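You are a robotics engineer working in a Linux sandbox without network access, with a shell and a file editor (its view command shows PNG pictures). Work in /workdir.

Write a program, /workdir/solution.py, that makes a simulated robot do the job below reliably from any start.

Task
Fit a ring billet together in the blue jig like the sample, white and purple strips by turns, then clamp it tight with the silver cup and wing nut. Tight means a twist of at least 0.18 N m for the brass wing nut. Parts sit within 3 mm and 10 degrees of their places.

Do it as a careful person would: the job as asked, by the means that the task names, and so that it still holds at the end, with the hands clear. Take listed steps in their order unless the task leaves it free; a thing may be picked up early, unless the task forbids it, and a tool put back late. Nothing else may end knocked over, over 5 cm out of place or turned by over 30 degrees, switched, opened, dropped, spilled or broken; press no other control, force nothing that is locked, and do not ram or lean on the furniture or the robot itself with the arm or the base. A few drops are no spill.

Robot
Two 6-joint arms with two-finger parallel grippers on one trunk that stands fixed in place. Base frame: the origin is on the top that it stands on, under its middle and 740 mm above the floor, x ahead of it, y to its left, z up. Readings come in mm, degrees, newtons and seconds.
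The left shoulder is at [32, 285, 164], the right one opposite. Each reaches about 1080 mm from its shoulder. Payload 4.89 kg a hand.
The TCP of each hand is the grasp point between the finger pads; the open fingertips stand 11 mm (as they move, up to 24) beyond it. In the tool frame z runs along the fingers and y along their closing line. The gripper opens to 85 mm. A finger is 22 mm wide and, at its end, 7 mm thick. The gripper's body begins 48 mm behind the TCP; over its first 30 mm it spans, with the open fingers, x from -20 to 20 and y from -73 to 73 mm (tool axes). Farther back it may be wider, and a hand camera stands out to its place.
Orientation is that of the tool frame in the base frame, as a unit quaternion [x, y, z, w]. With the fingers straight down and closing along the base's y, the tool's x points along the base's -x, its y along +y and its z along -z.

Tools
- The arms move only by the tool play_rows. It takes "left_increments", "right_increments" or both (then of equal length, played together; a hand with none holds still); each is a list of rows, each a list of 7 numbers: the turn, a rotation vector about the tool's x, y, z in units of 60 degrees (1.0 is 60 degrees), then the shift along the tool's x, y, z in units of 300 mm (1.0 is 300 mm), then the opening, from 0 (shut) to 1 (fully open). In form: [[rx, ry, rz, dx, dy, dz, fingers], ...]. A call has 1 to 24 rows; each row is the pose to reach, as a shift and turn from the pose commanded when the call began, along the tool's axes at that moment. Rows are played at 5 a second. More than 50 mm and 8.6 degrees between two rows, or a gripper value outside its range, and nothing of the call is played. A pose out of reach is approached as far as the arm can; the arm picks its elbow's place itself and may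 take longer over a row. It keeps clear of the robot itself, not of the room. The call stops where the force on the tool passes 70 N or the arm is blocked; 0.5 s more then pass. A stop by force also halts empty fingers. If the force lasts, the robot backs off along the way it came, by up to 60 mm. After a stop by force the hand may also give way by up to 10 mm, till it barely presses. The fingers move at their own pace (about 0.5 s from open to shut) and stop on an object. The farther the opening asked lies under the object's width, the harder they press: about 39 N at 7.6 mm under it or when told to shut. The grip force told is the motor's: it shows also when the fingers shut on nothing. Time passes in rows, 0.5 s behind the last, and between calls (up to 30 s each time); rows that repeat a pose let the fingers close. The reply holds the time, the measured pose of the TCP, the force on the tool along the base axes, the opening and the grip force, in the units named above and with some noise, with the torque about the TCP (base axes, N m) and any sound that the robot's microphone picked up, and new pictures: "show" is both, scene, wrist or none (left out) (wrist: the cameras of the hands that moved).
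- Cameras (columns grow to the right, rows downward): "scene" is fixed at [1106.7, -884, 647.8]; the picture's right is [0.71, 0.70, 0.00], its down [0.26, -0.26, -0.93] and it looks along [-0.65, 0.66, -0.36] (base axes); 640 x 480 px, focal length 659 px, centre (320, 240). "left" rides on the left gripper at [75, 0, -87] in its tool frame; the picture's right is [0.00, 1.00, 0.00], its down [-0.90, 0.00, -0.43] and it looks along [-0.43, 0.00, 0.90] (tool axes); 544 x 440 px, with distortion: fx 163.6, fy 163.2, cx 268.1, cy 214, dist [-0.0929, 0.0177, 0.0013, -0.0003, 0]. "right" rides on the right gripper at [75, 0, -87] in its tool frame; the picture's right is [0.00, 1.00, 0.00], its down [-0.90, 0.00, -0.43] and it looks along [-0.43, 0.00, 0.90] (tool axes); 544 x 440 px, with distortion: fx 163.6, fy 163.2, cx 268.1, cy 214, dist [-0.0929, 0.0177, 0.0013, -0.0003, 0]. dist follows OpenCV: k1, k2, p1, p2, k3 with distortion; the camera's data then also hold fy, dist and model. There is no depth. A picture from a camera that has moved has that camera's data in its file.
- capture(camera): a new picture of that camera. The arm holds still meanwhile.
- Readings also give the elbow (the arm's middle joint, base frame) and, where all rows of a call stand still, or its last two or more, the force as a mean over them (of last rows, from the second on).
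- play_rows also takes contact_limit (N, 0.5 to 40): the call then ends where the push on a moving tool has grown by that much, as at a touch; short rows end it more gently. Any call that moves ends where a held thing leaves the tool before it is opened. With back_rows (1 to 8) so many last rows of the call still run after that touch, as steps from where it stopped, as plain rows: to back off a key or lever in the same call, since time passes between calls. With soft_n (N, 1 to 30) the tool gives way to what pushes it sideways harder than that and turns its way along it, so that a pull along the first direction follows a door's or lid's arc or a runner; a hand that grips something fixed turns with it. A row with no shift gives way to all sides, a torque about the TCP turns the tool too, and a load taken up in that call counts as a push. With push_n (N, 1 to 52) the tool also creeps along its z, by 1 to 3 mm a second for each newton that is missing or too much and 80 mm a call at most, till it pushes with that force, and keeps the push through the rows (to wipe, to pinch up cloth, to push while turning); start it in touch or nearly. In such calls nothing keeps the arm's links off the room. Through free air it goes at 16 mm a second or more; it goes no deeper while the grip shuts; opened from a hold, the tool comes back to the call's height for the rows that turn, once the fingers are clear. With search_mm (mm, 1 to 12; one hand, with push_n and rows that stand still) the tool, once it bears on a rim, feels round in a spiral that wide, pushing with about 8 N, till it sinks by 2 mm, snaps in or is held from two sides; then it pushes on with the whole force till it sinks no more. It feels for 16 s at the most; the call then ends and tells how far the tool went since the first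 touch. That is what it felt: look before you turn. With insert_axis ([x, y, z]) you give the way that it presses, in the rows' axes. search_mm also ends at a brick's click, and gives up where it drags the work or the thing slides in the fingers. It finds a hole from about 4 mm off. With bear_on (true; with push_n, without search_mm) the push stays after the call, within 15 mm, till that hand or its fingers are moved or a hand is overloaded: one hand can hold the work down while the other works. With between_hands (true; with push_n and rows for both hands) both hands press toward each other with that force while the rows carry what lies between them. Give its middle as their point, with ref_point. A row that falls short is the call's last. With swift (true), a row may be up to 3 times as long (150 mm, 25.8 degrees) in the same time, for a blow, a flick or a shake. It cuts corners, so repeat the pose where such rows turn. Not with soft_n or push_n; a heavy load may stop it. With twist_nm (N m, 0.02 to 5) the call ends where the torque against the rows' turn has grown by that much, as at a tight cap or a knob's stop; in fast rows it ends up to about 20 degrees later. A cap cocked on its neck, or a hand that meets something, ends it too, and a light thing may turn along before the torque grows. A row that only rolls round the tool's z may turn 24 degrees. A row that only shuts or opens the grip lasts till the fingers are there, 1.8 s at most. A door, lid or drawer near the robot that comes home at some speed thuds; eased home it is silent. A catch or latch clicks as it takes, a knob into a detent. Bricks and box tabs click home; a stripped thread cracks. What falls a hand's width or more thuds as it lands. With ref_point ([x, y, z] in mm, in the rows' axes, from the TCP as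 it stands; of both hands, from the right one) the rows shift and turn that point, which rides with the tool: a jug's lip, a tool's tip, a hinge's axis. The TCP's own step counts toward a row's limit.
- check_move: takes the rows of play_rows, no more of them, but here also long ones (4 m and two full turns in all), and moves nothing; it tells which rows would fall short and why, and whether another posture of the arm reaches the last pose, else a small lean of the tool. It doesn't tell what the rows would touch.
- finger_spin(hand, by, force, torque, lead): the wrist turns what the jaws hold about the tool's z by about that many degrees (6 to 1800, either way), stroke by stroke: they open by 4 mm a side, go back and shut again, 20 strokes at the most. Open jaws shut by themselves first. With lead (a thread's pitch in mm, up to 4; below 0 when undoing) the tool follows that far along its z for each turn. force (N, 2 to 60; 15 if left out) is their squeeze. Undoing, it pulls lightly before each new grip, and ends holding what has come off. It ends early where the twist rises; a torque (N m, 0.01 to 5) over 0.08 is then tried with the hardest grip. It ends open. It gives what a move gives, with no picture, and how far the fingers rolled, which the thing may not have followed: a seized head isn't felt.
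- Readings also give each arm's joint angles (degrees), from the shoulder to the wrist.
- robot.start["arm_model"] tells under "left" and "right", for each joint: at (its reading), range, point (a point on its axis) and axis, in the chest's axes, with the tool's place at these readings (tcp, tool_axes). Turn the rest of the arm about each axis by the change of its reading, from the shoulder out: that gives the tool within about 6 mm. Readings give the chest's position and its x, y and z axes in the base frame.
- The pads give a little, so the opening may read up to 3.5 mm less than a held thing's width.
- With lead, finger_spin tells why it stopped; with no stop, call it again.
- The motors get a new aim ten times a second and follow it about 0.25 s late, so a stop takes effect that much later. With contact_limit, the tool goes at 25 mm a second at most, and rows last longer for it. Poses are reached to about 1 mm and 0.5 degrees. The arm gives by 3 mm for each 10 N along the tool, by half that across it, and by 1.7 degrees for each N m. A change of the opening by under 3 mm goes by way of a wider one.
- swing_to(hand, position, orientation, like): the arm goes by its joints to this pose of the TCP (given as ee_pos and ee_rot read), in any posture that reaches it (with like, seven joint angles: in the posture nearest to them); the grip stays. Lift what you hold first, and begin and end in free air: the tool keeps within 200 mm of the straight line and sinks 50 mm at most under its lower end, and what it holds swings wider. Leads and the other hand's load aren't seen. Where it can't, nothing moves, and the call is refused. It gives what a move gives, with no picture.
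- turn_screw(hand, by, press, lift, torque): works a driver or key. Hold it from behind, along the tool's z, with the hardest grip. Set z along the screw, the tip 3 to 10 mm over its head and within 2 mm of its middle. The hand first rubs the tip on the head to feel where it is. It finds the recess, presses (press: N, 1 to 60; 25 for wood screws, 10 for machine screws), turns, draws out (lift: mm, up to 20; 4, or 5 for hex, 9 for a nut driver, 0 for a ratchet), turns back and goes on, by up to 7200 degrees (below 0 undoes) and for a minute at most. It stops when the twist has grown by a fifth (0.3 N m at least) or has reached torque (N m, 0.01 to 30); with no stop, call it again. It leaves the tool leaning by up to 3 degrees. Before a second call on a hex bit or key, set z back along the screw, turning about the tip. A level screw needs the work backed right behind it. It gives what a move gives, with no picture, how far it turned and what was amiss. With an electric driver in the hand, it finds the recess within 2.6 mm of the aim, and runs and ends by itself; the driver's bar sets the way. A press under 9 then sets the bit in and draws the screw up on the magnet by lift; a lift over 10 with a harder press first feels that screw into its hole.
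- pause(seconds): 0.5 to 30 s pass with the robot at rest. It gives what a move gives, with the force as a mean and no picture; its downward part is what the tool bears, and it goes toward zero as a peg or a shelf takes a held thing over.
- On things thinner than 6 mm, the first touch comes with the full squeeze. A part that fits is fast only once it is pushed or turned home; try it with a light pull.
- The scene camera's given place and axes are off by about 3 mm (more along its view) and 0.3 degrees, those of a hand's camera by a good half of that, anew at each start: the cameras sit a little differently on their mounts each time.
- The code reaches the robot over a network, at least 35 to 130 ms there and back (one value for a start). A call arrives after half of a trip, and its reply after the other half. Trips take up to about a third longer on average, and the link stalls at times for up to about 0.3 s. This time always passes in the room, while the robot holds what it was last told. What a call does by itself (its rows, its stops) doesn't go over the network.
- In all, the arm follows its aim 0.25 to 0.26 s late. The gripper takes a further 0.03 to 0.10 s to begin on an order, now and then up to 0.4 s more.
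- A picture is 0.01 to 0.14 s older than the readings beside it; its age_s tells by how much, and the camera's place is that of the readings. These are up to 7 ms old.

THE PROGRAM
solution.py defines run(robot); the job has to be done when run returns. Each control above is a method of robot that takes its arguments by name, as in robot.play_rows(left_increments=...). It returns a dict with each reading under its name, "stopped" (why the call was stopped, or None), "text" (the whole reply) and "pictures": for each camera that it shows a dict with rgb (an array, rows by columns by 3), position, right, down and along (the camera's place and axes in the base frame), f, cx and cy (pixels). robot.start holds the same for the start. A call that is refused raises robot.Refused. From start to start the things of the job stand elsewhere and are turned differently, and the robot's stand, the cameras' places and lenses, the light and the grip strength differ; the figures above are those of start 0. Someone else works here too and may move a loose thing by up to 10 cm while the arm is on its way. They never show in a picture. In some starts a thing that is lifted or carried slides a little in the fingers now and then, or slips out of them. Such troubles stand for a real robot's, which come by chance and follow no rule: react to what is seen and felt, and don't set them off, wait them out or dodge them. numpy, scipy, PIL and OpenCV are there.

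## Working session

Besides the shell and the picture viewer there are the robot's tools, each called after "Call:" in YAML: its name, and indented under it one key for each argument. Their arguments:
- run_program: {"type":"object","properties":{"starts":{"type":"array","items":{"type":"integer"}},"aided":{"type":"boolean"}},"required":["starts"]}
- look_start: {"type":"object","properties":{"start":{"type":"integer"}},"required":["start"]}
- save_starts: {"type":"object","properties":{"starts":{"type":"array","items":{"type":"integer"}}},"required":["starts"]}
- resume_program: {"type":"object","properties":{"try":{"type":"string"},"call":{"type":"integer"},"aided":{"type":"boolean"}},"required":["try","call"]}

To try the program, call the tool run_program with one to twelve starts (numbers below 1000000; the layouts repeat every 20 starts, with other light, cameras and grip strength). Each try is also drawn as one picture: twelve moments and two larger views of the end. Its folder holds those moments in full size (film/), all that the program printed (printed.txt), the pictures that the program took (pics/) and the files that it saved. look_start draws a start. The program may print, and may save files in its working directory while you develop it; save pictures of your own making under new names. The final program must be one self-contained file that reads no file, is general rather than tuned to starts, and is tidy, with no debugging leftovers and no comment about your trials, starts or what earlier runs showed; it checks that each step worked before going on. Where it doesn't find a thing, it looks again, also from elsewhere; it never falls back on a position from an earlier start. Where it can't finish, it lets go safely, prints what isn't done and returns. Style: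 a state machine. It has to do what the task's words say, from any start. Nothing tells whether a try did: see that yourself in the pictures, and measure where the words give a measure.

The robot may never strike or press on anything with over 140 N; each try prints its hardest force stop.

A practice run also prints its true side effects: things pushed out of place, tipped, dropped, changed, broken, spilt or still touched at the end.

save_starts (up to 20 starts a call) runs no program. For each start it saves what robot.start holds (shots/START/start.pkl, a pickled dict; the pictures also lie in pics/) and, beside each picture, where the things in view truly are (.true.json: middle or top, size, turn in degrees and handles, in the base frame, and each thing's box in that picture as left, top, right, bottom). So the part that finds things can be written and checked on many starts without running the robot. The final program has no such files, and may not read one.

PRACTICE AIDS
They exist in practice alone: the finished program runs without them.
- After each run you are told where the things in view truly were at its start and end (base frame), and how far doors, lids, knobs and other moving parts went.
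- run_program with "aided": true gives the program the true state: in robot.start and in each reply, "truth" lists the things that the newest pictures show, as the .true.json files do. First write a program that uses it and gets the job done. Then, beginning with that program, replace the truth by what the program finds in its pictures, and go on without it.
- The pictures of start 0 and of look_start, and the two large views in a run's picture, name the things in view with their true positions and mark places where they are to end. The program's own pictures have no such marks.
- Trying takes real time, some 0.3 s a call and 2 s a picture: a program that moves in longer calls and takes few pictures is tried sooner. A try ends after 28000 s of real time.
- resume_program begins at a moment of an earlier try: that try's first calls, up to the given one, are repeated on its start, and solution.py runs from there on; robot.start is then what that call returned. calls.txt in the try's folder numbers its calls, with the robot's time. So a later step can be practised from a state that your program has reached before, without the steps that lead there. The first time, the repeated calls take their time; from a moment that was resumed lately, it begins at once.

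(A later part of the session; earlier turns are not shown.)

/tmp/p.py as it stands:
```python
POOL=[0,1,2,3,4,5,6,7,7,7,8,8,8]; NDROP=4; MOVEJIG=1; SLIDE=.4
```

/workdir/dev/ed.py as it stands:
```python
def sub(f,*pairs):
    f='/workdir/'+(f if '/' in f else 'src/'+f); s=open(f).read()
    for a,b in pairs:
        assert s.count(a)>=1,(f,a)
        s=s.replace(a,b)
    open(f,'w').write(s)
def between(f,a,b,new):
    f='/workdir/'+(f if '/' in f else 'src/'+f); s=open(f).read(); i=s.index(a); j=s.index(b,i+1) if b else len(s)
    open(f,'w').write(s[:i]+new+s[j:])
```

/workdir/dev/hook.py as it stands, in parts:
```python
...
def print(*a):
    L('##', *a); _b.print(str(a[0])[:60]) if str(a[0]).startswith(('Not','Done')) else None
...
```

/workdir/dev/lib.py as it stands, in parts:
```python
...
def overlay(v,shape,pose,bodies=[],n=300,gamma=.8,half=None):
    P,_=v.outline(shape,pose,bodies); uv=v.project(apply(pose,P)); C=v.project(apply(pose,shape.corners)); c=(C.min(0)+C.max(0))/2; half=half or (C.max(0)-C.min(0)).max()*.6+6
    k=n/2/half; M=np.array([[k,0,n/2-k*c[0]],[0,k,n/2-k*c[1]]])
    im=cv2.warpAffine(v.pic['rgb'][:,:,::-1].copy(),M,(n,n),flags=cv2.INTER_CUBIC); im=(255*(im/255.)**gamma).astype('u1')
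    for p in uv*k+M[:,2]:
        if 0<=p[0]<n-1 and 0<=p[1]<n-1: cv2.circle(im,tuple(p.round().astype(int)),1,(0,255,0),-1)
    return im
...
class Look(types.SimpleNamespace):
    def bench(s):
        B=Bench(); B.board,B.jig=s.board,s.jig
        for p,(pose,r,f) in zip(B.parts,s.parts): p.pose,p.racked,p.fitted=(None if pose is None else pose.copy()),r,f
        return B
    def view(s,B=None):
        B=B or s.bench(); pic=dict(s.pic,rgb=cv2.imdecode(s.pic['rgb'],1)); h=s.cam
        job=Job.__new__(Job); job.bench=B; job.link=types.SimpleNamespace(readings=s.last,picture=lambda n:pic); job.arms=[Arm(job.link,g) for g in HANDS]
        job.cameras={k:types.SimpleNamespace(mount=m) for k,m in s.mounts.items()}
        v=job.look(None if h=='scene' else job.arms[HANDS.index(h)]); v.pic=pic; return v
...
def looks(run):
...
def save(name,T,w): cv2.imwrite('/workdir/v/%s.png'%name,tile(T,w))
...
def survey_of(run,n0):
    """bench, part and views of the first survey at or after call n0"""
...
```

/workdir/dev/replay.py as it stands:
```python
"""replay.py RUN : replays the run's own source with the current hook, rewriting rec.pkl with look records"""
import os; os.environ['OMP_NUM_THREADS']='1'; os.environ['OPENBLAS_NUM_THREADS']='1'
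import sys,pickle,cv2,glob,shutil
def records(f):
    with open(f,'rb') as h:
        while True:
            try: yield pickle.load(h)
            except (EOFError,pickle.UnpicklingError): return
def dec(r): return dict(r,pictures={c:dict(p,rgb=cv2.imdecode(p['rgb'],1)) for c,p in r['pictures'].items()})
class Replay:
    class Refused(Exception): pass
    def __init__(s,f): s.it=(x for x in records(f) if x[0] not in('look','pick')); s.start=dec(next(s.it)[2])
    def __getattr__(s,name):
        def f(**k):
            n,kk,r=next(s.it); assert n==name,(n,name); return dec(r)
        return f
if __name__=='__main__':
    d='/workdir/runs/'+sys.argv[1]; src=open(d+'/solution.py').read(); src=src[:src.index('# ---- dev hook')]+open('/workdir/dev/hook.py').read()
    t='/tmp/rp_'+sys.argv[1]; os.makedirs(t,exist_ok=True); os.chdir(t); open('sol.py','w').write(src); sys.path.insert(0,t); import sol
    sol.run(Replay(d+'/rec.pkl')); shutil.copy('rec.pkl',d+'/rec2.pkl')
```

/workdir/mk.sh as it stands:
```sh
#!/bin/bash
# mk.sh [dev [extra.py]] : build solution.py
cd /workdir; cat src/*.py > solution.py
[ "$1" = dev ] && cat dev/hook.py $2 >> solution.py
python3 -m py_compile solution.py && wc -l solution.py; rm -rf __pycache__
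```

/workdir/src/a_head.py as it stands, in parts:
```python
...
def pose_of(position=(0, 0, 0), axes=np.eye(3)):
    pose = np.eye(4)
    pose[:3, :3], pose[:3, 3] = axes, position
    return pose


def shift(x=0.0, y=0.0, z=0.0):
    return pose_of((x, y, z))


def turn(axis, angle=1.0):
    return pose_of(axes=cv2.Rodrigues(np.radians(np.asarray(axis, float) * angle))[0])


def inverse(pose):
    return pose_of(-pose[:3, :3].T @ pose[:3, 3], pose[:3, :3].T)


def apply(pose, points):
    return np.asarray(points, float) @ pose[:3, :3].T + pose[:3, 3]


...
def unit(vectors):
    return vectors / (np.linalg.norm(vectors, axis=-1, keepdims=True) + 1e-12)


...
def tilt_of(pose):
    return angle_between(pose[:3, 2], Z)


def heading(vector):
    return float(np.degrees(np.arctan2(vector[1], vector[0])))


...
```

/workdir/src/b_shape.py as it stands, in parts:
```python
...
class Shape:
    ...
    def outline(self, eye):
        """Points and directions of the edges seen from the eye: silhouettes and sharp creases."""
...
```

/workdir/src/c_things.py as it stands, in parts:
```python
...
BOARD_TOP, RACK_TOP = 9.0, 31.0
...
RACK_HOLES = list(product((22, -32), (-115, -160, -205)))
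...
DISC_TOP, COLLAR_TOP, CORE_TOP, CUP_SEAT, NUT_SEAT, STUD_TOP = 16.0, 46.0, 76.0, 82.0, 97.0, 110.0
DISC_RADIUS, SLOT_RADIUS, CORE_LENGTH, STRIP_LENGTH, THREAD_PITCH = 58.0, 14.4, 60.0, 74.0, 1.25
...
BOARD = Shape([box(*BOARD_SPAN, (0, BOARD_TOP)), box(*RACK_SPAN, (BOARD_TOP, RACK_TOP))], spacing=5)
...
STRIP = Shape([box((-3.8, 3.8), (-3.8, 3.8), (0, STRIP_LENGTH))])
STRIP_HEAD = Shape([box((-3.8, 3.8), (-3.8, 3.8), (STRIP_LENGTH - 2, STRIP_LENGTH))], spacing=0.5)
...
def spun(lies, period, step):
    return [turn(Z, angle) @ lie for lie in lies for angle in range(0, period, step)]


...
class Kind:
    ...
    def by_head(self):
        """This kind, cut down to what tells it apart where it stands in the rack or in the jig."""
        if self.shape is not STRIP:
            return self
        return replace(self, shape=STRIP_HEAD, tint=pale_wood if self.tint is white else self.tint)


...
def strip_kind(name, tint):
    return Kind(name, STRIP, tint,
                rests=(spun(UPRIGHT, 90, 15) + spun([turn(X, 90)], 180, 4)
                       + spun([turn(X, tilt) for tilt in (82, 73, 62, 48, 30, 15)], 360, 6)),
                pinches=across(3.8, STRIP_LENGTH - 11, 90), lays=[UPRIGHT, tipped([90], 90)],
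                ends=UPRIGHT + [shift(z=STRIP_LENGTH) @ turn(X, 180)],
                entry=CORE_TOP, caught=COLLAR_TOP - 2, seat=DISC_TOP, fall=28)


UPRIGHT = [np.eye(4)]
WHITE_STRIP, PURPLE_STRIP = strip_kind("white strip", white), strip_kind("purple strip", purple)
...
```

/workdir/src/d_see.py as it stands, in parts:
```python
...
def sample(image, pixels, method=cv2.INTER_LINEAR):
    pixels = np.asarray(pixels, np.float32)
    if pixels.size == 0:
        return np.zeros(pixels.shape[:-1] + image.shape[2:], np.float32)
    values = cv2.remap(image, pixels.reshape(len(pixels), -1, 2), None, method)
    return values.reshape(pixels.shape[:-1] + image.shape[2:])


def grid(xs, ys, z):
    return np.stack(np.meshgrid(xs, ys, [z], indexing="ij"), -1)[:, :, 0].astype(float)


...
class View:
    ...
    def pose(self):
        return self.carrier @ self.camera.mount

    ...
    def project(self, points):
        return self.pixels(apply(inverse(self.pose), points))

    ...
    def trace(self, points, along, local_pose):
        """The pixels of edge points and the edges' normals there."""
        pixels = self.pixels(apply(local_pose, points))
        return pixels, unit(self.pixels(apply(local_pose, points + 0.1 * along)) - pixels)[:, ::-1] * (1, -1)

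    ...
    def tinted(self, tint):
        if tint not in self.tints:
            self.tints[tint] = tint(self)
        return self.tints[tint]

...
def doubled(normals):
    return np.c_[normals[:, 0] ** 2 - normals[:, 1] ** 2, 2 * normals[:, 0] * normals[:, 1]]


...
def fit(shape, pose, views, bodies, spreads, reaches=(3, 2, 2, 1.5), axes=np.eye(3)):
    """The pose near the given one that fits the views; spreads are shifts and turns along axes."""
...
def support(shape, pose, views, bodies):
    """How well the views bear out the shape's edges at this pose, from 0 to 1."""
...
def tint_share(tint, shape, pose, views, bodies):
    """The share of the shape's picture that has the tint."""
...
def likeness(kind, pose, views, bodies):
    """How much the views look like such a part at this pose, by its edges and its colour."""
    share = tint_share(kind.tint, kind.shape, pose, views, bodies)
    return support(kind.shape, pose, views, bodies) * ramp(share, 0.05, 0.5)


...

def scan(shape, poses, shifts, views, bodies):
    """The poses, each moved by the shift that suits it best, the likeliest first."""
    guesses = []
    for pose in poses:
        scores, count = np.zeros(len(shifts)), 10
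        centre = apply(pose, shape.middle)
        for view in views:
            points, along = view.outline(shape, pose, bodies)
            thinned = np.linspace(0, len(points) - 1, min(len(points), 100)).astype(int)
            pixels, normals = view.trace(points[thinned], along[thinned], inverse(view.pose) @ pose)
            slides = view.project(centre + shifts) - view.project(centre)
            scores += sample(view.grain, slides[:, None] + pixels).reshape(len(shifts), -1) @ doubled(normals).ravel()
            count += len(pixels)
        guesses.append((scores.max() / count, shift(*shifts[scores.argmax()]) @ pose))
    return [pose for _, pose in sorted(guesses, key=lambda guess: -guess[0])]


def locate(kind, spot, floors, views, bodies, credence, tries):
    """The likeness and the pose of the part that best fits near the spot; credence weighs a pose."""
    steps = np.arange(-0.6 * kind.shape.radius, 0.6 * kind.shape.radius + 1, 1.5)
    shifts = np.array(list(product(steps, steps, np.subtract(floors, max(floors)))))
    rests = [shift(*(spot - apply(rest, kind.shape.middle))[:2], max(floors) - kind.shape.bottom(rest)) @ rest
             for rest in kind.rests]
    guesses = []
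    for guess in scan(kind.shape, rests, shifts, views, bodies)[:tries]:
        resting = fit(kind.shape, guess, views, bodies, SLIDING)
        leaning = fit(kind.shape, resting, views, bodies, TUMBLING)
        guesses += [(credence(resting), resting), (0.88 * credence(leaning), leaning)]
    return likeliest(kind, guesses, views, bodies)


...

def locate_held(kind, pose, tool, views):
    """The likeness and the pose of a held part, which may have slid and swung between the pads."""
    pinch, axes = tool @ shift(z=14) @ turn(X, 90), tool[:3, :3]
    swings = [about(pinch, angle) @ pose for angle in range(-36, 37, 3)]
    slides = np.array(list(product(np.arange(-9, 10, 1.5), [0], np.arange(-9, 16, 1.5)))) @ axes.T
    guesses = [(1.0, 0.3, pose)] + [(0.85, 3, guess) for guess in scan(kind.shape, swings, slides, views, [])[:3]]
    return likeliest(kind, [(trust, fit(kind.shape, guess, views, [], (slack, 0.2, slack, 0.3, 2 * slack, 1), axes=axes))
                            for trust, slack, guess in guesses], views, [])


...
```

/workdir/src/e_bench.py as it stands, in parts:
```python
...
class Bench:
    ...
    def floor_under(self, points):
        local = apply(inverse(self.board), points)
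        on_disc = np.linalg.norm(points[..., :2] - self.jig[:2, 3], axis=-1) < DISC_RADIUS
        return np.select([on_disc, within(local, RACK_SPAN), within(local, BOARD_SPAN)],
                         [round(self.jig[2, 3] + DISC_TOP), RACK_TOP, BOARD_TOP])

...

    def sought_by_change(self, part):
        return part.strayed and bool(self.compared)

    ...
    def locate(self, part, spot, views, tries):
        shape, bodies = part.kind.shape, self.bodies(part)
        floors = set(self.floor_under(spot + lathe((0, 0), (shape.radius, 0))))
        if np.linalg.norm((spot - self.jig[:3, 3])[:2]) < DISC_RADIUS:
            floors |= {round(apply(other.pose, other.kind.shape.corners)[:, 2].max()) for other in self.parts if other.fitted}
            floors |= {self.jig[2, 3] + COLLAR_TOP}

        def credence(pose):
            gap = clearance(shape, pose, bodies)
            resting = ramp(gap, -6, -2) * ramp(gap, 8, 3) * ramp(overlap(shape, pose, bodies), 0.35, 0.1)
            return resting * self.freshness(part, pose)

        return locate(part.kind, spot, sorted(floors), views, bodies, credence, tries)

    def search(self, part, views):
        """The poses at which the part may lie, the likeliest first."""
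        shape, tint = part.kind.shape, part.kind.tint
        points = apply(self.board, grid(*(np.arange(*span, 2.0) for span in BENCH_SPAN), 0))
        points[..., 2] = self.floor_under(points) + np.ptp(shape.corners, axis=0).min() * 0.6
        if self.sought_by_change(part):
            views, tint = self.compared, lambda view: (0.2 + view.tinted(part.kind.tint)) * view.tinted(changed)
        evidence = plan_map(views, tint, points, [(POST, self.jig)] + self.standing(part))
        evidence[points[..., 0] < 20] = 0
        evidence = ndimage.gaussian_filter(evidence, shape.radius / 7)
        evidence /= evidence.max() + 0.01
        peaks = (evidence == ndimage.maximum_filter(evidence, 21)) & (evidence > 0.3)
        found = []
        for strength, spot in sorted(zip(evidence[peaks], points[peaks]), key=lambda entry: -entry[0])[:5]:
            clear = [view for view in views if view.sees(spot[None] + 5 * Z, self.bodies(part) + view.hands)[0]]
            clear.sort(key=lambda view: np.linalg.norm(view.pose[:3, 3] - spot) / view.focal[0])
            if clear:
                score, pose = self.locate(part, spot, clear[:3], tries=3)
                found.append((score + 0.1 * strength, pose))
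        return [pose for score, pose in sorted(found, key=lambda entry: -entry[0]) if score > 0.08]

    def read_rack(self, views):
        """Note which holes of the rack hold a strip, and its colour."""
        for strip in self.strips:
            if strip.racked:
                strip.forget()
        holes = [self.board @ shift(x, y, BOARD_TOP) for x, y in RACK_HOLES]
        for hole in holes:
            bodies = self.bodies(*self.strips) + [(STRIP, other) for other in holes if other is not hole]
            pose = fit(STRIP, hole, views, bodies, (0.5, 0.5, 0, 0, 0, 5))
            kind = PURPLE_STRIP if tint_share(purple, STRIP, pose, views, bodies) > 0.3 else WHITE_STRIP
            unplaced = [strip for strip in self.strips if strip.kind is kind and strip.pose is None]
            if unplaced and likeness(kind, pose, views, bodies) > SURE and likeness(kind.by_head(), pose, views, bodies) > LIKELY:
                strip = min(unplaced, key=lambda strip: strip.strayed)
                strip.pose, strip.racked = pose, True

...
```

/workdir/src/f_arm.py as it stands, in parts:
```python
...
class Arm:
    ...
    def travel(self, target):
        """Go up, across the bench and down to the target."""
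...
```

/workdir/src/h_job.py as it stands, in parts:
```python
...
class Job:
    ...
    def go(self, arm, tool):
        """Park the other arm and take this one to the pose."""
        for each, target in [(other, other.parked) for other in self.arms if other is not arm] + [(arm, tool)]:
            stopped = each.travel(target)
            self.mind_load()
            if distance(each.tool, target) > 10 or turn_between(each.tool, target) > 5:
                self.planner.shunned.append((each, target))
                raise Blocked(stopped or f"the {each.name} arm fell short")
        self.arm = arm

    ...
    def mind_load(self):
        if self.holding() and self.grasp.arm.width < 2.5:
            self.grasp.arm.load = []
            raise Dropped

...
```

```bash
cd /workdir/dev && cat > t27.py <<'E'
from lib import *
T=[]
for run,k,i0 in (('016_start81',4,52),('016_start92',5,90),('016_start95',1,22)):
    Ls=looks(run); ls=[l for l in Ls[i0:] if l.state=='survey'][:11]; B=ls[-1].bench(); hole=B.board@shift(*RACK_HOLES[k],BOARD_TOP)
    vs=[l.view(B) for l in ls]
    sc=sorted(vs,key=lambda v:-len(v.outline(STRIP,hole,[(BOARD,B.board)])[0])*v.focal[0]/np.linalg.norm(v.pose[:3,3]-hole[:3,3]))
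    for v in sc[:5]: T.append(overlay(v,STRIP,hole,[(BOARD,B.board)],n=240))
    print(run,[(l.i,l.state[:4]) for l in Ls[i0-3:i0+30]])
save('a',T,5)
E
python3 t27.py | cut -c1-500
```

```text
016_start81 [(49, 'chec'), (50, 'chec'), (51, 'chec'), (52, 'surv'), (53, 'surv'), (54, 'surv'), (55, 'surv'), (56, 'surv'), (57, 'surv'), (58, 'surv'), (59, 'surv'), (60, 'surv'), (61, 'surv'), (62, 'surv'), (63, 'find'), (64, 'find'), (65, 'find'), (66, 'find'), (67, 'find'), (68, 'find'), (69, 'surv'), (70, 'surv'), (71, 'surv'), (72, 'surv'), (73, 'surv'), (74, 'surv'), (75, 'surv'), (76, 'surv'), (77, 'surv'), (78, 'surv'), (79, 'surv'), (80, 'surv'), (81, 'surv')]
016_start92 [(87, 'chec'), (88, 'chec'), (89, 'chec'), (90, 'surv'), (91, 'surv'), (92, 'surv'), (93, 'surv'), (94, 'surv'), (95, 'surv'), (96, 'surv'), (97, 'surv'), (98, 'surv'), (99, 'surv'), (100, 'surv'), (101, 'find'), (102, 'find'), (103, 'find'), (104, 'find'), (105, 'find'), (106, 'find'), (107, 'surv'), (108, 'surv'), (109, 'surv'), (110, 'surv'), (111, 'surv'), (112, 'surv'), (113, 'surv'), (114, 'surv'), (115, 'surv'), (116, 'surv'), (117, 'surv'), (118, 'surv'), (119, 'surv')]
016_start95 [(19, 'chec'), (20, 'chec'), (21, 'chec'), (22, 'surv'), (23, 'surv'), (24, 'surv'), (25, 'surv'), (26, 'surv'), (27, 'surv'), (28, 'surv'), (29, 'surv'), (30, 'surv'), (31, 'surv'), (32, 'surv'), (33, 'find'), (34, 'find'), (35, 'find'), (36, 'pick'), (37, 'pick'), (38, 'aim'), (39, 'aim'), (40, 'chec'), (41, 'chec'), (42, 'chec'), (43, 'aim'), (44, 'aim'), (45, 'surv'), (46, 'surv'), (47, 'surv'), (48, 'surv'), (49, 'surv'), (50, 'surv'), (51, 'surv')]
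```

View /workdir/v/a.png

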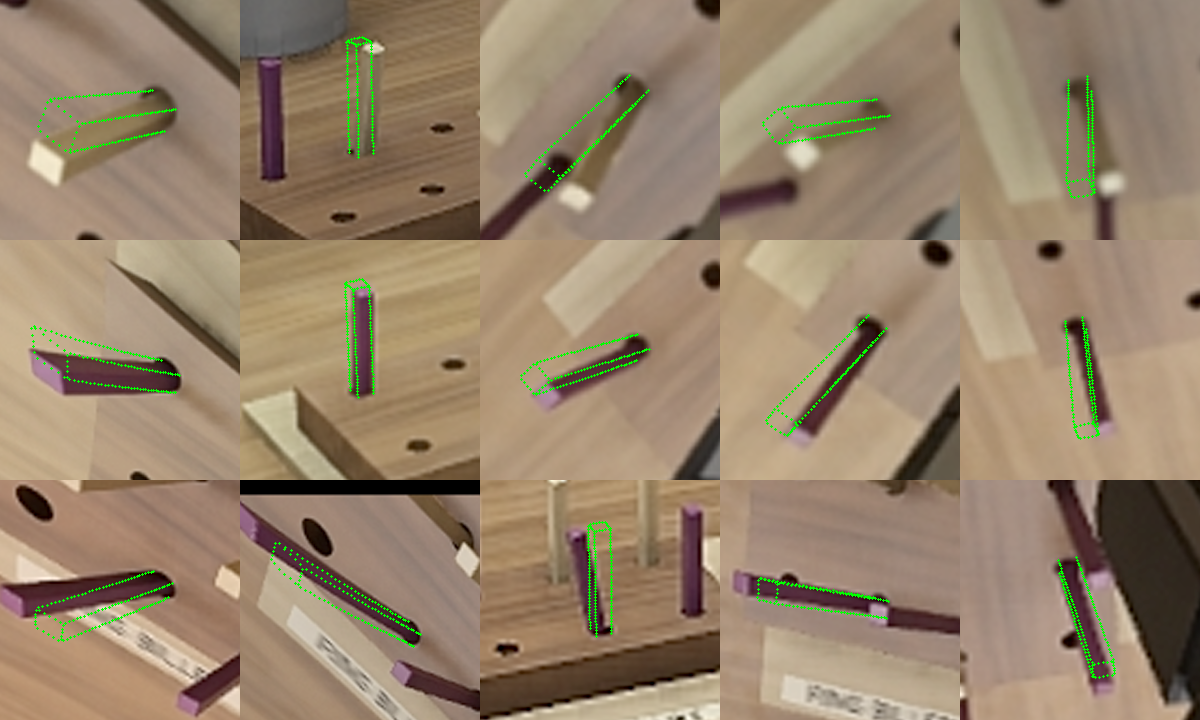

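```bash
cd /workdir/dev && cat > /tmp/e.py <<'E'
from ed import *
sub('d_see.py',('''def locate_held(''','''def locate_in_hole(hole, views, bodies):
    """The pose of the strip that best fits a hole of the rack, in which it can lean."""
    pivot = hole @ shift(z=(RACK_TOP - BOARD_TOP) / 2)
    shifts = grid(np.arange(-12, 13), np.arange(-12, 13), 0).reshape(-1, 3)
    guesses = [(1.0, fit(STRIP, hole, views, bodies, (0.5, 0.5, 0, 0, 0, 5)))]
    for head in scan(STRIP_HEAD, hole @ np.array(spun(UPRIGHT, 90, 30)), shifts, views, bodies):
        local = inverse(pivot) @ head
        lean = turn(np.degrees(np.cross(Z, unit(apply(local, STRIP_LENGTH * Z)))))
        leaning = pivot @ lean @ pose_of(local[2, 3] * Z, local[:3, :3])
        guesses.append((0.9, fit(STRIP, leaning, views, bodies, (1, 1, 0.2, 2, 2, 10))))
    return max(guesses, key=lambda guess: guess[0] * support(STRIP, guess[1], views, bodies))[1]


def locate_held('''))
sub('e_bench.py',('pose = fit(STRIP, hole, views, bodies, (0.5, 0.5, 0, 0, 0, 5))','pose = locate_in_hole(hole, views, bodies)'))
E
PYTHONPATH=. python3 /tmp/e.py; cat t23.py
```

```text
from lib import *
P=[];N=[]
for run in sorted(glob.glob('/workdir/runs/015_start*'))[int(sys.argv[1])::2]:
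    run=os.path.basename(run); Ls=looks(run); groups=[]
    for a,l in zip([None]+Ls,Ls):
        if l.state in('calibrate','survey'):
            if a is None or a.state!=l.state: groups.append([])
            groups[-1].append(l)
    for ls in groups[:6]:
        B=ls[-1].bench(); V=[l.view(B) for l in ls]; TT=[t for l in ls for t in l.truth if 'strip' in t['name']]
        holes=[B.board@shift(x,y,BOARD_TOP) for x,y in RACK_HOLES]
        for hole in holes:
            bodies=B.bodies(*B.strips)+[(STRIP,o) for o in holes if o is not hole]
            pose=fit(STRIP,hole,V,bodies,(.5,.5,0,0,0,5)); t=[t['name'][0] for t in TT if np.linalg.norm(apply(hole,STRIP.middle)-t['centre'])<4]
            for k in (WHITE_STRIP,PURPLE_STRIP):
                (P if t and t[0]==k.name[0] else N).append((likeness(k,pose,V,bodies),likeness(k.in_jig(),pose,V,bodies),k is WHITE_STRIP,bool(t)))
P,N=np.array(P),np.array(N)
for w in (1,0): print('white' if w else 'purple','pos min',P[P[:,2]==w].min(0)[:2],'empty max',N[(N[:,2]==w)&(N[:,3]==0)].max(0)[:2],'other colour max',N[(N[:,2]==w)&(N[:,3]==1)].max(0)[:2])
```

```bash
cd /workdir/dev && cat > t23.py <<'E'
from lib import *
P=[];N=[]
for run in sorted(glob.glob('/workdir/runs/01[356]_start*'))[int(sys.argv[1])::2]:
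    run=os.path.basename(run); Ls=looks(run); groups=[]
    for a,l in zip([None]+Ls,Ls):
        if l.state in('calibrate','survey'):
            if a is None or a.state!=l.state: groups.append([])
            groups[-1].append(l)
    for ls in [g for g in groups if len(g)>8][:5]:
        B=ls[-1].bench(); V=[l.view(B) for l in ls]; TT=[t for l in ls for t in l.truth if 'strip' in t['name']]
        holes=[B.board@shift(x,y,BOARD_TOP) for x,y in RACK_HOLES]; t0=time.time()
        for hole in holes:
            bodies=B.bodies(*B.strips)+[(STRIP,o) for o in holes if o is not hole]
            pose=locate_in_hole(hole,V,bodies); t=[t for t in TT if np.linalg.norm(apply(hole,STRIP.middle)-t['centre'])<6]
            k=PURPLE_STRIP if tint_share(purple,STRIP,pose,V,bodies)>.3 else WHITE_STRIP
            a,b=likeness(k,pose,V,bodies),likeness(k.by_head(),pose,V,bodies)
            (P if t else N).append((a,b))
            if t and (t[0]['name'][0]!=k.name[0] or tilt_of(pose)>1 or t[0]['tilt']>0 or np.linalg.norm(apply(pose,STRIP.middle)-t[0]['centre'])>1.3) or not t and a>.15 and b>.08:
                print(run,ls[0].i,k.name[0],'%.2f %.2f tilt %.1f yaw %.0f'%(a,b,tilt_of(pose),heading(pose[:,0])),t and (t[0]['name'][0],t[0]['tilt'],t[0]['yaw'],apply(pose,STRIP.middle)-t[0]['centre']))
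P,N=np.array(P),np.array(N); print(len(P),P.min(0),len(N),N.max(0),time.time()-t0)
E
(python3 t23.py 0 > /tmp/o0 &  python3 t23.py 1 > /tmp/o1; wait); cat /tmp/o0 /tmp/o1
```

```text
016_start81 52 w 0.38 0.44 tilt 10.5 yaw -1 ('w', 10, 90.0, array([-0.06, -0.98, -0.36]))
016_start81 69 w 0.37 0.43 tilt 10.7 yaw -2 ('w', 10, 90.0, array([-0.26, -0.89, -0.33]))
016_start81 91 w 0.39 0.43 tilt 10.5 yaw -2 ('w', 10, 90.0, array([-0.17, -0.87, -0.32]))
016_start81 108 w 0.37 0.43 tilt 10.3 yaw 4 ('w', 10, 90.0, array([ 0.21, -0.7 , -0.33]))
016_start95 22 p 0.52 0.32 tilt 11.0 yaw 3 ('p', 10, 90.0, array([ 0.05, -0.81, -0.34]))
016_start95 45 p 0.55 0.35 tilt 11.2 yaw 1 ('p', 10, 90.0, array([ 0.26, -1.18, -0.34]))
016_start95 59 p 0.54 0.32 tilt 11.4 yaw 3 ('p', 10, 90.0, array([-0.  , -0.93, -0.32]))
016_start95 78 p 0.56 0.36 tilt 11.2 yaw 2 ('p', 10, 90.0, array([ 0.19, -0.92, -0.36]))
124 [0.37 0.22] 110 [0.06 0.11] 5.4495320320129395
016_start92 90 p 0.51 0.30 tilt 6.1 yaw 82 ('p', 6, 90.0, array([ 0.28, -0.08, -0.07]))
016_start92 107 p 0.53 0.30 tilt 5.9 yaw 78 ('p', 6, 90.0, array([ 0.28, -0.22, -0.05]))
016_start97 32 w 0.44 0.37 tilt 0.0 yaw -1 ('w', 0, 88.0, array([ 0.27, -1.5 , -0.  ]))
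116 [0.39 0.23] 82 [0.21 0.13] 6.128477334976196
```

```bash
cd /workdir/dev && cat > t28.py <<'E'
from lib import *
run='016_start95'; Ls=looks(run)
B,part,V=survey_of(run,Ls[45].n); B.read_rack(V); print(part.kind.name,part.pose,B.jig[:3,3],[(p.racked,p.fitted) for p in B.strips])
print([t for t in Ls[47].truth if 'strip' in t['name'] and t['centre'][2]>80])
for p in B.search(part,V): print('search',apply(p,STRIP.middle),tilt_of(p))
spot=apply(B.jig,CORE_TOP*Z); vs=sorted(V,key=lambda view: np.linalg.norm(view.pose[:3, 3] - spot) / view.focal[0])[:3]
t0=time.time(); s,p=B.locate(part,spot,vs,3); print(s,apply(p,STRIP.middle),tilt_of(p),time.time()-t0)
save('a',[overlay(v,STRIP,p,B.bodies(part),n=300) for v in sorted(V,key=lambda view: np.linalg.norm(view.pose[:3, 3] - spot) / view.focal[0])[:8]],4)
E
python3 t28.py | cut -c1-300
```

```text
purple strip None [300.83 100.13   9.  ] [(False, True), (False, False), (True, False), (True, False), (True, False), (True, False)]
[{'name': 'purple purpleheart strip', 'centre': [312.0, 106.0, 91.0], 'size': [8.0, 8.0, 74.0], 'yaw': 117.0, 'tilt': 11, 'foot_top_z': [54.0, 128.0]}]
search [489.15  53.67   8.91] 81.9999999993854
0.0 [283.71  96.83  91.72] 15.000000000323999 5.897967100143433
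```

View /workdir/v/a.png

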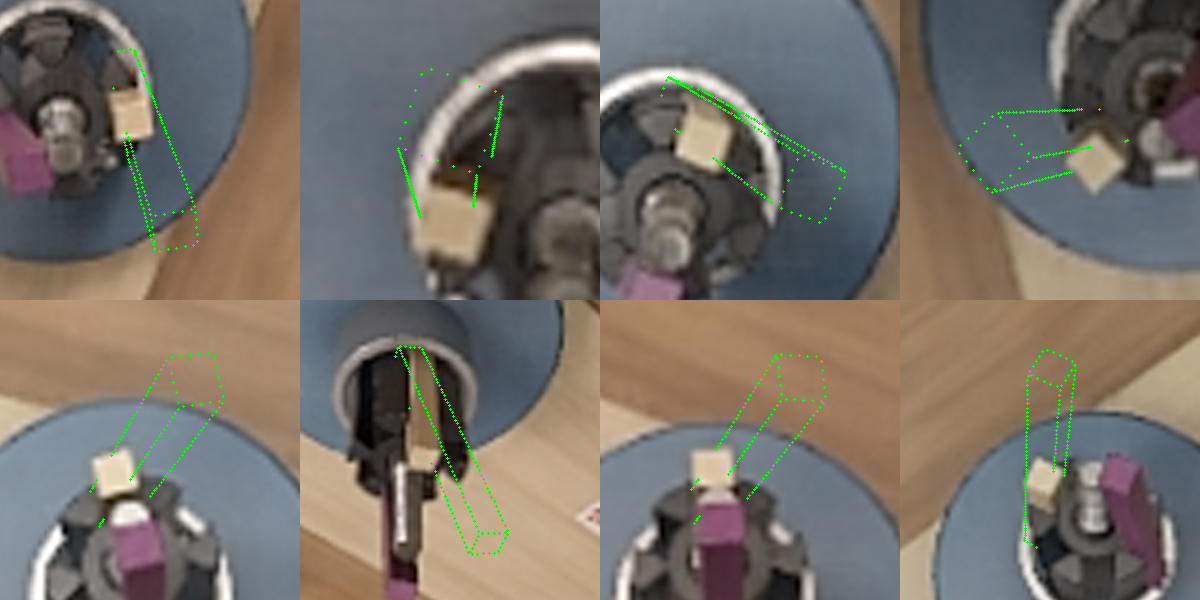

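```bash
cd /workdir/dev && cat > /tmp/e.py <<'E'
from ed import *
between('d_see.py','def scan(','def locate(','''def scan(shape, poses, shifts, views, bodies, tint=None):
    """The poses, each moved by the shift that suits its edges and its tint best, the likeliest first."""
    guesses = []
    for pose in poses:
        edges, colours, count = np.zeros(len(shifts)), np.zeros(len(shifts)), 10
        centre, inside = apply(pose, shape.middle), apply(pose, shape.inside[:24])
        for view in views:
            points, along = view.outline(shape, pose, bodies)
            thinned = np.linspace(0, len(points) - 1, min(len(points), 100)).astype(int)
            pixels, normals = view.trace(points[thinned], along[thinned], inverse(view.pose) @ pose)
            slides = (view.project(centre + shifts) - view.project(centre))[:, None]
            edges += sample(view.grain, slides + pixels).reshape(len(shifts), -1) @ doubled(normals).ravel()
            count += len(pixels)
            if tint:
                colours += sample(view.tinted(tint), slides + view.project(inside)).mean(1) * len(pixels)
        scores = (edges + TW * colours) / count
        guesses.append((scores.max(), shift(*shifts[scores.argmax()]) @ pose))
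    return [pose for _, pose in sorted(guesses, key=lambda guess: -guess[0])]


TW = 0.5


''')
sub('d_see.py',('scan(kind.shape, rests, shifts, views, bodies)[:tries]','scan(kind.shape, rests, shifts, views, bodies, kind.tint)[:tries]'))
E
PYTHONPATH=. python3 /tmp/e.py; python3 t28.py | tail -1; cat > t29.py <<'E'
"""locate regression on all FIND looks"""
import lib
from lib import *
res=[]
for run in sorted(glob.glob('/workdir/runs/01[3-9]_start*'))[int(sys.argv[1])::2]:
    run=os.path.basename(run); Ls=looks(run); g=[]; done=set()
    for l in Ls:
        if l.state!='find': g=[]; continue
        g.append(l)
        if l.cam!='scene': continue
        ls,g=g,[]; B=l.bench(); part=B.parts[l.part]; spot=apply(part.pose,part.kind.shape.middle)
        T=[t for x in ls for t in x.truth if part.kind.name.split()[0] in t['name'].split() and np.linalg.norm(spot-t['centre'])<25]
        key=(l.part,tuple(T[0]['centre']) if T else None)
        if key in done: continue
        done.add(key); V=[x.view(B) for x in ls]; row=[]
        for w in (0,.5):
            lib.TW=w; s,p=B.locate(part,spot,V,8); row.append((round(s,2),T and round(np.linalg.norm(apply(p,part.kind.shape.middle)-T[0]['centre']),1),round(tilt_of(p))))
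        res.append(row)
        if abs(row[0][0]-row[1][0])>.04 or T and (row[1][1]>1.6 or row[1][0]<.22) or not T and row[1][0]>.11: print(run,l.i,part.kind.name,T and T[0]['tilt'],*[tuple(map(lambda x:x if isinstance(x,list) else float(x),r)) for r in row],flush=True)
print(len(res))
E
(python3 t29.py 0 > /tmp/o0 &  python3 t29.py 1 > /tmp/o1; wait); cat /tmp/o0 /tmp/o1
```

```text
0.20896071930350374 [309.65 107.47  91.89] 12.891891824142567 7.232252597808838
016_start92 23 white strip [] (0.67, [], 90.0) (0.67, [], 90.0)
016_start92 45 purple strip [] (0.5, [], 0.0) (0.5, [], 0.0)
016_start92 77 white strip 90 (0.48, 2.6, 90.0) (0.53, 0.6, 90.0)
016_start92 103 purple strip 6 (0.0, 39.1, 82.0) (0.31, 22.4, 6.0)
50
015_start70 132 white strip 78 (0.44, 2.9, 73.0) (0.47, 8.3, 90.0)
015_start70 182 cup [] (0.0, [], 40.0) (0.06, [], 80.0)
016_start81 65 white strip [] (0.06, [], 73.0) (0.15, [], 30.0)
016_start81 107 white strip 10 (0.01, 36.4, 90.0) (0.18, 22.2, 15.0)
016_start86 70 white strip [] (0.56, [], 90.0) (0.56, [], 90.0)
016_start86 116 purple strip [] (0.27, [], 71.0) (0.27, [], 71.0)
60
```

```bash
cd /workdir/dev && cat > t30.py <<'E'
import lib
from lib import *
run='015_start70'; Ls=looks(run); ls=Ls[130:133]; l=ls[-1]
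B=l.bench(); part=B.parts[l.part]; spot=apply(part.pose,part.kind.shape.middle)
T=[t for x in ls for t in x.truth if part.kind.name.split()[0] in t['name'].split() and np.linalg.norm(spot-t['centre'])<25][0]; print(T,spot)
V=[x.view(B) for x in ls]; I=[]
for w in (0,.2,.3,.5):
    lib.TW=w; s,p=B.locate(part,spot,V,8); print(w,s,apply(p,STRIP.middle)-T['centre'],tilt_of(p))
    if w in(0,.5): I+=[overlay(v,STRIP,p,B.bodies(part)) for v in V]
save('a',I,3)
run='016_start95'; Ls=looks(run)
B,part,V=survey_of(run,Ls[45].n); spot=apply(B.jig,CORE_TOP*Z); vs=sorted(V,key=lambda view: np.linalg.norm(view.pose[:3, 3] - spot) / view.focal[0])[:3]
for w in (.2,.3,.5):
    lib.TW=w; s,p=B.locate(part,spot,vs,3); print(w,s,apply(p,STRIP.middle),tilt_of(p))
E
python3 t30.py
```

```text
{'name': 'white maple strip', 'centre': [284.0, -97.0, 21.0], 'size': [8.0, 8.0, 74.0], 'yaw': 1.0, 'tilt': 78, 'foot_top_z': [9.0, 33.0]} [286.53 -97.72  17.91]
0 0.44034130485539114 [ 0.51 -1.39  2.45] 72.99999999321365
0.2 0.4732403992226594 [ 1.54  0.01 -8.2 ] 89.99999999823059
0.3 0.4732403992226594 [ 1.54  0.01 -8.2 ] 89.99999999823059
0.5 0.4735018657498142 [ 1.54  0.01 -8.2 ] 90.00000000198659
0.2 0.0 [283.71  96.83  91.72] 15.000000000323999
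0.3 0.0 [283.71  96.83  91.72] 15.000000000323999
0.5 0.20896071930350374 [309.65 107.47  91.89] 12.891891824142567
```

View /workdir/v/a.png

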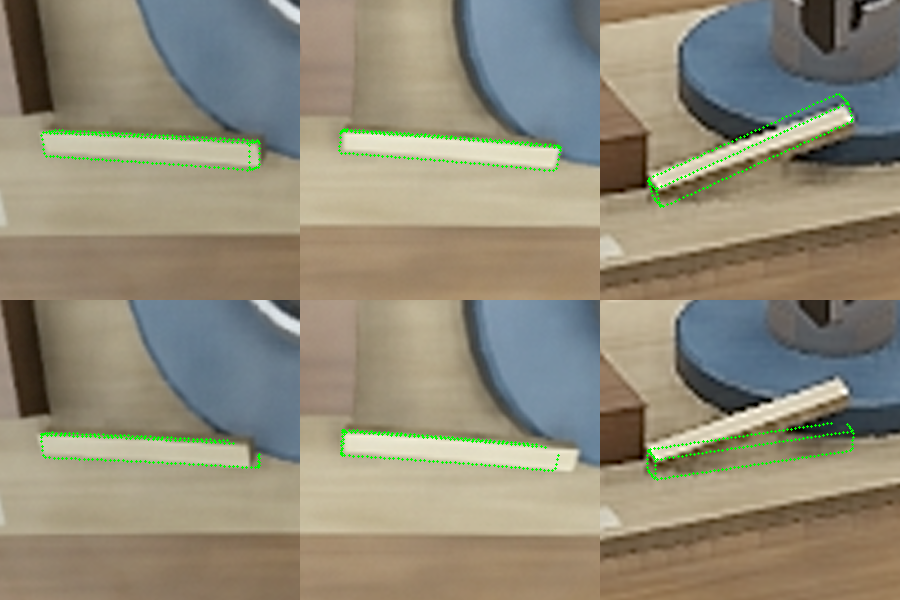

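```bash
cd /workdir/dev && cat > /tmp/e.py <<'E'
from ed import *
sub('d_see.py',('TW * colours','0.5 * colours'),('''TW = 0.5


''',''))
sub('c_things.py',('(82, 73, 62, 48, 30, 15)','(83, 78, 72, 64, 54, 42, 28, 13)'))
sub('e_bench.py',('''    def sought_by_change(self''','''    def ledges(self):
        """The levels of the collar's rim and of the tops of the parts in the jig."""
        return {round(self.jig[2, 3] + COLLAR_TOP)} | {round(apply(part.pose, part.kind.shape.corners)[:, 2].max())
                                                       for part in self.parts if part.fitted}

    def off_axis(self, points):
        return np.linalg.norm(points[..., :2] - self.jig[:2, 3], axis=-1)

    def sought_by_change(self'''),
('''        on_disc = np.linalg.norm(points[..., :2] - self.jig[:2, 3], axis=-1) < DISC_RADIUS
        return np.select([on_disc, ''','''        return np.select([self.off_axis(points) < DISC_RADIUS, '''),
('''        if np.linalg.norm((spot - self.jig[:3, 3])[:2]) < DISC_RADIUS:
            floors |= {round(apply(other.pose, other.kind.shape.corners)[:, 2].max()) for other in self.parts if other.fitted}
            floors |= {self.jig[2, 3] + COLLAR_TOP}
''','''        if self.off_axis(spot) < DISC_RADIUS:
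            floors |= self.ledges()
'''),
('''        points[..., 2] = self.floor_under(points) + np.ptp(shape.corners, axis=0).min() * 0.6
''','''        points[..., 2] = np.where(self.off_axis(points) < 24, max(self.ledges()), self.floor_under(points))
        points[..., 2] += 0.6 * np.ptp(shape.corners, axis=0).min()
'''))
sub('h_job.py',('''            stopped = each.travel(target)
            self.mind_load()
''','''            stopped = each.travel(target)
            self.mind_load()
            if "left the tool" in str(stopped):  # the loss of a part can end the move after it
                stopped = each.travel(target)
'''))
E
PYTHONPATH=. python3 /tmp/e.py; python3 t28.py | tail -3; sed -i 's/for w in (0,.2,.3,.5)/for w in (.5,)/; s/for w in (.2,.3,.5)/for w in ()/' t30.py; python3 t30.py | tail -1
```

```text
search [306.88 103.8  122.82] 9.898423415110654
search [489.14  53.64   8.28] 82.99999999968247
0.252964432415379 [308.54 103.5  121.44] 9.728019736219649 8.463496685028076
0.5 0.4832576565819707 [ 0.87 -0.02 -0.59] 77.99999999587648
```

```bash
cd /workdir/dev && cat >> t28.py <<'E'
o=sorted(V[:-1],key=lambda view: np.linalg.norm(view.pose[:3, 3] - spot))
for pair in ((0,1),(0,3),(1,2),(2,5),(4,7)):
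    s,p=B.locate(part,np.array([306.9,103.8,122.8]),[o[i] for i in pair]+[V[-1]],8); print(s,apply(p,STRIP.middle),tilt_of(p))
E
python3 t28.py | tail -5
```

```text
0.41227659931503513 [311.76 106.19  91.14] 9.770716387244947
0.30198864347551685 [316.27 103.59  92.19] 9.304271811788803
0.36248562390340544 [311.79 106.07  91.03] 9.972412639313049
0.4799815235303244 [314.01 107.16  91.91] 13.000000016916056
0.3170617430035641 [319.1  104.3   91.03] 10.936820272594714
```

```bash
cd /workdir; echo "POOL=[0,1,2,3,4,5,6,7,8]; NDROP=4; MOVEJIG=0; SLIDE=0" > /tmp/p.py; cat /tmp/p.py dev/x2.py > /tmp/x.py; ./mk.sh dev /tmp/x.py; df -h . | tail -1
```

```text
1852 solution.py
/dev/vda        252G  5.0G   77G   7% /
```

Call:
run_program:
  starts: [103,108,110,114,116,118]
  aided: true

```text
start 103: the program ran to its end; ended at 710 s after 440 calls; force stops 0; side effects: none; picture: runs/017_start103/film.png
truly, at the start (base frame, mm): blue billet jig middle [282.0, 110.0, 64.0], turned 90.0 degrees; slotted black core middle [407.0, 54.0, 30.0], turned -109.0 degrees; white maple strip middle [304.0, -95.0, 46.0], turned 90.0 degrees; purple purpleheart strip middle [304.0, -50.0, 46.0], turned 90.0 degrees; white maple strip middle [250.0, -50.0, 46.0], turned 90.0 degrees; purple purpleheart strip middle [304.0, -5.0, 46.0], turned 90.0 degrees; white maple strip middle [250.0, -5.0, 46.0], turned 90.0 degrees; purple purpleheart strip middle [250.0, -95.0, 46.0], turned 90.0 degrees; silver clamp cup middle [420.0, 141.0, 8.0], turned 126.0 degrees; brass wing nut middle [357.0, 361.0, 12.0], turned -80.0 degrees; ring billet board middle [282.0, 110.0, 16.0], turned 90.0 degrees
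truly, at the end (base frame, mm): blue billet jig middle [282.0, 110.0, 64.0], turned 90.0 degrees; slotted black core middle [282.0, 110.0, 55.0], turned -110.0 degrees; white maple strip middle [291.0, 99.0, 62.0], turned 132.0 degrees; purple purpleheart strip middle [296.0, 113.0, 62.0], turned 100.0 degrees; purple purpleheart strip middle [276.0, 96.0, 62.0], turned 71.0 degrees; silver clamp cup middle [282.0, 111.0, 98.0], turned 115.0 degrees; brass wing nut middle [282.0, 110.0, 123.0], turned 101.0 degrees
Not done: a wing nut is not in place; the wing nut is not ti

start 108: the program ran to its end; ended at 794 s after 485 calls; force stops 0; side effects: none; picture: runs/017_start108/film.png
truly, at the start (base frame, mm): blue billet jig middle [332.0, 60.0, 64.0], turned 90.0 degrees; slotted black core middle [193.0, 99.0, 18.0], turned 6.0 degrees; white maple strip middle [354.0, -145.0, 46.0], turned 90.0 degrees; purple purpleheart strip middle [354.0, -100.0, 46.0], turned 90.0 degrees; white maple strip middle [300.0, -100.0, 46.0], turned 90.0 degrees; purple purpleheart strip middle [354.0, -55.0, 46.0], turned 90.0 degrees; white maple strip middle [300.0, -55.0, 46.0], turned 90.0 degrees; purple purpleheart strip middle [300.0, -145.0, 46.0], turned 90.0 degrees; silver clamp cup middle [420.0, 177.0, 16.0], turned -137.0 degrees; brass wing nut middle [390.0, 291.0, 19.0], turned 91.0 degrees; glued sample billet middle [282.0, 260.0, 46.0], turned 90.0 degrees; ring billet board middle [332.0, 60.0, 16.0], turned 90.0 degrees
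truly, at the end (base frame, mm): blue billet jig middle [332.0, 60.0, 64.0], turned 90.0 degrees; slotted black core middle [331.0, 61.0, 55.0], turned 10.0 degrees; white maple strip middle [341.0, 49.0, 62.0], turned 133.0 degrees; purple purpleheart strip middle [346.0, 63.0, 62.0], turned 103.0 degrees; purple purpleheart strip middle [327.0, 47.0, 62.0], turned 70.0 degrees; silver clamp cup middle [331.0, 61.0, 98.0], turned -163.0 degrees; brass wing nut middle [332.0, 60.0, 123.0], turned -79.0 degrees
Not done: a wing nut is not in place; the wing nut is not ti

start 110: the program ran to its end; ended at 718 s after 439 calls; force stops 0; side effects: none; picture: runs/017_start110/film.png
truly, at the start (base frame, mm): blue billet jig middle [232.0, -40.0, 64.0], turned 90.0 degrees; slotted black core middle [347.0, 45.0, 30.0], turned -21.0 degrees; white maple strip middle [254.0, -245.0, 46.0], turned 90.0 degrees; purple purpleheart strip middle [254.0, -200.0, 46.0], turned 90.0 degrees; white maple strip middle [200.0, -200.0, 46.0], turned 90.0 degrees; purple purpleheart strip middle [254.0, -155.0, 46.0], turned 90.0 degrees; white maple strip middle [200.0, -155.0, 46.0], turned 90.0 degrees; purple purpleheart strip middle [200.0, -245.0, 46.0], turned 90.0 degrees; silver clamp cup middle [274.0, 72.0, 17.0], turned 90.0 degrees; brass wing nut middle [188.0, 253.0, 10.0], turned 53.0 degrees; ring billet board middle [232.0, -40.0, 16.0], turned 90.0 degrees; glued sample billet middle [182.0, 160.0, 46.0], turned 90.0 degrees
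truly, at the end (base frame, mm): blue billet jig middle [232.0, -40.0, 64.0], turned 90.0 degrees; slotted black core middle [232.0, -40.0, 55.0], turned -50.0 degrees; white maple strip middle [227.0, -54.0, 62.0], turned 160.0 degrees; white maple strip middle [247.0, -38.0, 62.0], turned 100.0 degrees; purple purpleheart strip middle [241.0, -51.0, 62.0], turned -139.0 degrees; silver clamp cup middle [232.0, -40.0, 98.0], turned 91.0 degrees; brass wing nut middle [232.0, -40.0, 123.0], turned 87.0 degrees
Not done: a wing nut is not in place; the wing nut is not ti

start 114: the program ran to its end; ended at 764 s after 452 calls; force stops 0; side effects: none; picture: runs/017_start114/film.png
truly, at the start (base frame, mm): blue billet jig middle [353.0, 50.0, 64.0], turned -163.0 degrees; slotted black core middle [203.0, -15.0, 30.0], turned -115.0 degrees; white maple strip middle [354.0, -145.0, 46.0], turned 90.0 degrees; purple purpleheart strip middle [354.0, -100.0, 46.0], turned 90.0 degrees; white maple strip middle [300.0, -100.0, 46.0], turned 90.0 degrees; purple purpleheart strip middle [354.0, -55.0, 46.0], turned 90.0 degrees; white maple strip middle [300.0, -55.0, 46.0], turned 90.0 degrees; purple purpleheart strip middle [300.0, -145.0, 46.0], turned 90.0 degrees; silver clamp cup middle [491.0, 35.0, 8.0], turned 89.0 degrees; brass wing nut middle [426.0, 321.0, 8.0], turned -19.0 degrees; glued sample billet middle [282.0, 260.0, 46.0], turned 90.0 degrees; ring billet board middle [332.0, 60.0, 16.0], turned 90.0 degrees
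truly, at the end (base frame, mm): blue billet jig middle [353.0, 49.0, 64.0], turned -164.0 degrees; slotted black core middle [353.0, 49.0, 55.0], turned -137.0 degrees; white maple strip middle [366.0, 45.0, 62.0], turned 73.0 degrees; purple purpleheart strip middle [356.0, 35.0, 62.0], turned 103.0 degrees; silver clamp cup middle [353.0, 49.0, 98.0], turned 75.0 degrees; brass wing nut middle [353.0, 49.0, 123.0], turned 103.0 degrees
Not done: a wing nut is not in place; the wing nut is not ti

start 116: the program ran to its end; ended at 1003 s after 646 calls; force stops 0; side effects: none; picture: runs/017_start116/film.png
truly, at the start (base frame, mm): blue billet jig middle [269.0, -69.0, 64.0], turned -102.0 degrees; slotted black core middle [419.0, -93.0, 18.0], turned -94.0 degrees; white maple strip middle [304.0, -245.0, 46.0], turned 90.0 degrees; purple purpleheart strip middle [304.0, -200.0, 46.0], turned 90.0 degrees; white maple strip middle [250.0, -200.0, 46.0], turned 90.0 degrees; purple purpleheart strip middle [304.0, -155.0, 46.0], turned 90.0 degrees; white maple strip middle [250.0, -155.0, 46.0], turned 90.0 degrees; purple purpleheart strip middle [250.0, -245.0, 46.0], turned 90.0 degrees; silver clamp cup middle [365.0, 88.0, 17.0], turned -113.0 degrees; brass wing nut middle [295.0, 193.0, 19.0], turned 112.0 degrees
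truly, at the end (base frame, mm): blue billet jig middle [269.0, -69.0, 64.0], turned -102.0 degrees; slotted black core middle [270.0, -69.0, 55.0], turned -131.0 degrees; white maple strip middle [283.0, -72.0, 62.0], turned 79.0 degrees; purple purpleheart strip middle [274.0, -83.0, 62.0], turned 110.0 degrees; silver clamp cup middle [270.0, -69.0, 99.0], turned -138.0 degrees; brass wing nut middle [142.0, -40.0, 10.0], turned 59.0 degrees
Not done: a wing nut is not in place; the wing nut is not ti

start 118: the program ran to its end; ended at 965 s after 535 calls; force stops 0; side effects: none; picture: runs/017_start118/film.png
truly, at the start (base frame, mm): blue billet jig middle [348.0, -8.0, 64.0], turned 37.0 degrees; slotted black core middle [211.0, 54.0, 30.0], turned -173.0 degrees; white maple strip middle [354.0, -195.0, 46.0], turned 90.0 degrees; purple purpleheart strip middle [354.0, -150.0, 46.0], turned 90.0 degrees; white maple strip middle [300.0, -150.0, 46.0], turned 90.0 degrees; purple purpleheart strip middle [354.0, -105.0, 46.0], turned 90.0 degrees; white maple strip middle [300.0, -105.0, 46.0], turned 90.0 degrees; purple purpleheart strip middle [300.0, -195.0, 46.0], turned 90.0 degrees; silver clamp cup middle [384.0, 128.0, 17.0], turned -119.0 degrees; brass wing nut middle [460.0, 109.0, 10.0], turned -151.0 degrees; ring billet board middle [332.0, 10.0, 16.0], turned 90.0 degrees; glued sample billet middle [282.0, 210.0, 46.0], turned 90.0 degrees
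truly, at the end (base frame, mm): blue billet jig middle [348.0, -8.0, 64.0], turned 37.0 degrees; slotted black core middle [348.0, -9.0, 91.0], turned -105.0 degrees; white maple strip middle [277.0, -22.0, 13.0], turned -152.0 degrees; purple purpleheart strip middle [347.0, 14.0, 60.0], turned 97.0 degrees; white maple strip middle [472.0, 3.0, 4.0], turned 161.0 degrees; purple purpleheart strip middle [439.0, -11.0, 4.0], turned -164.0 degrees; white maple strip middle [360.0, -20.0, 62.0], turned 47.0 degrees; purple purpleheart strip middle [460.0, -71.0, 4.0], turned -101.0 degrees; silver clamp cup middle [384.0, 128.0, 17.0], turned -119.0 degrees; brass wing nut middle [460.0, 109.0, 10.0], turned -151.0 degrees
Not done: a purple strip is not in place; a cup is not in pl
```

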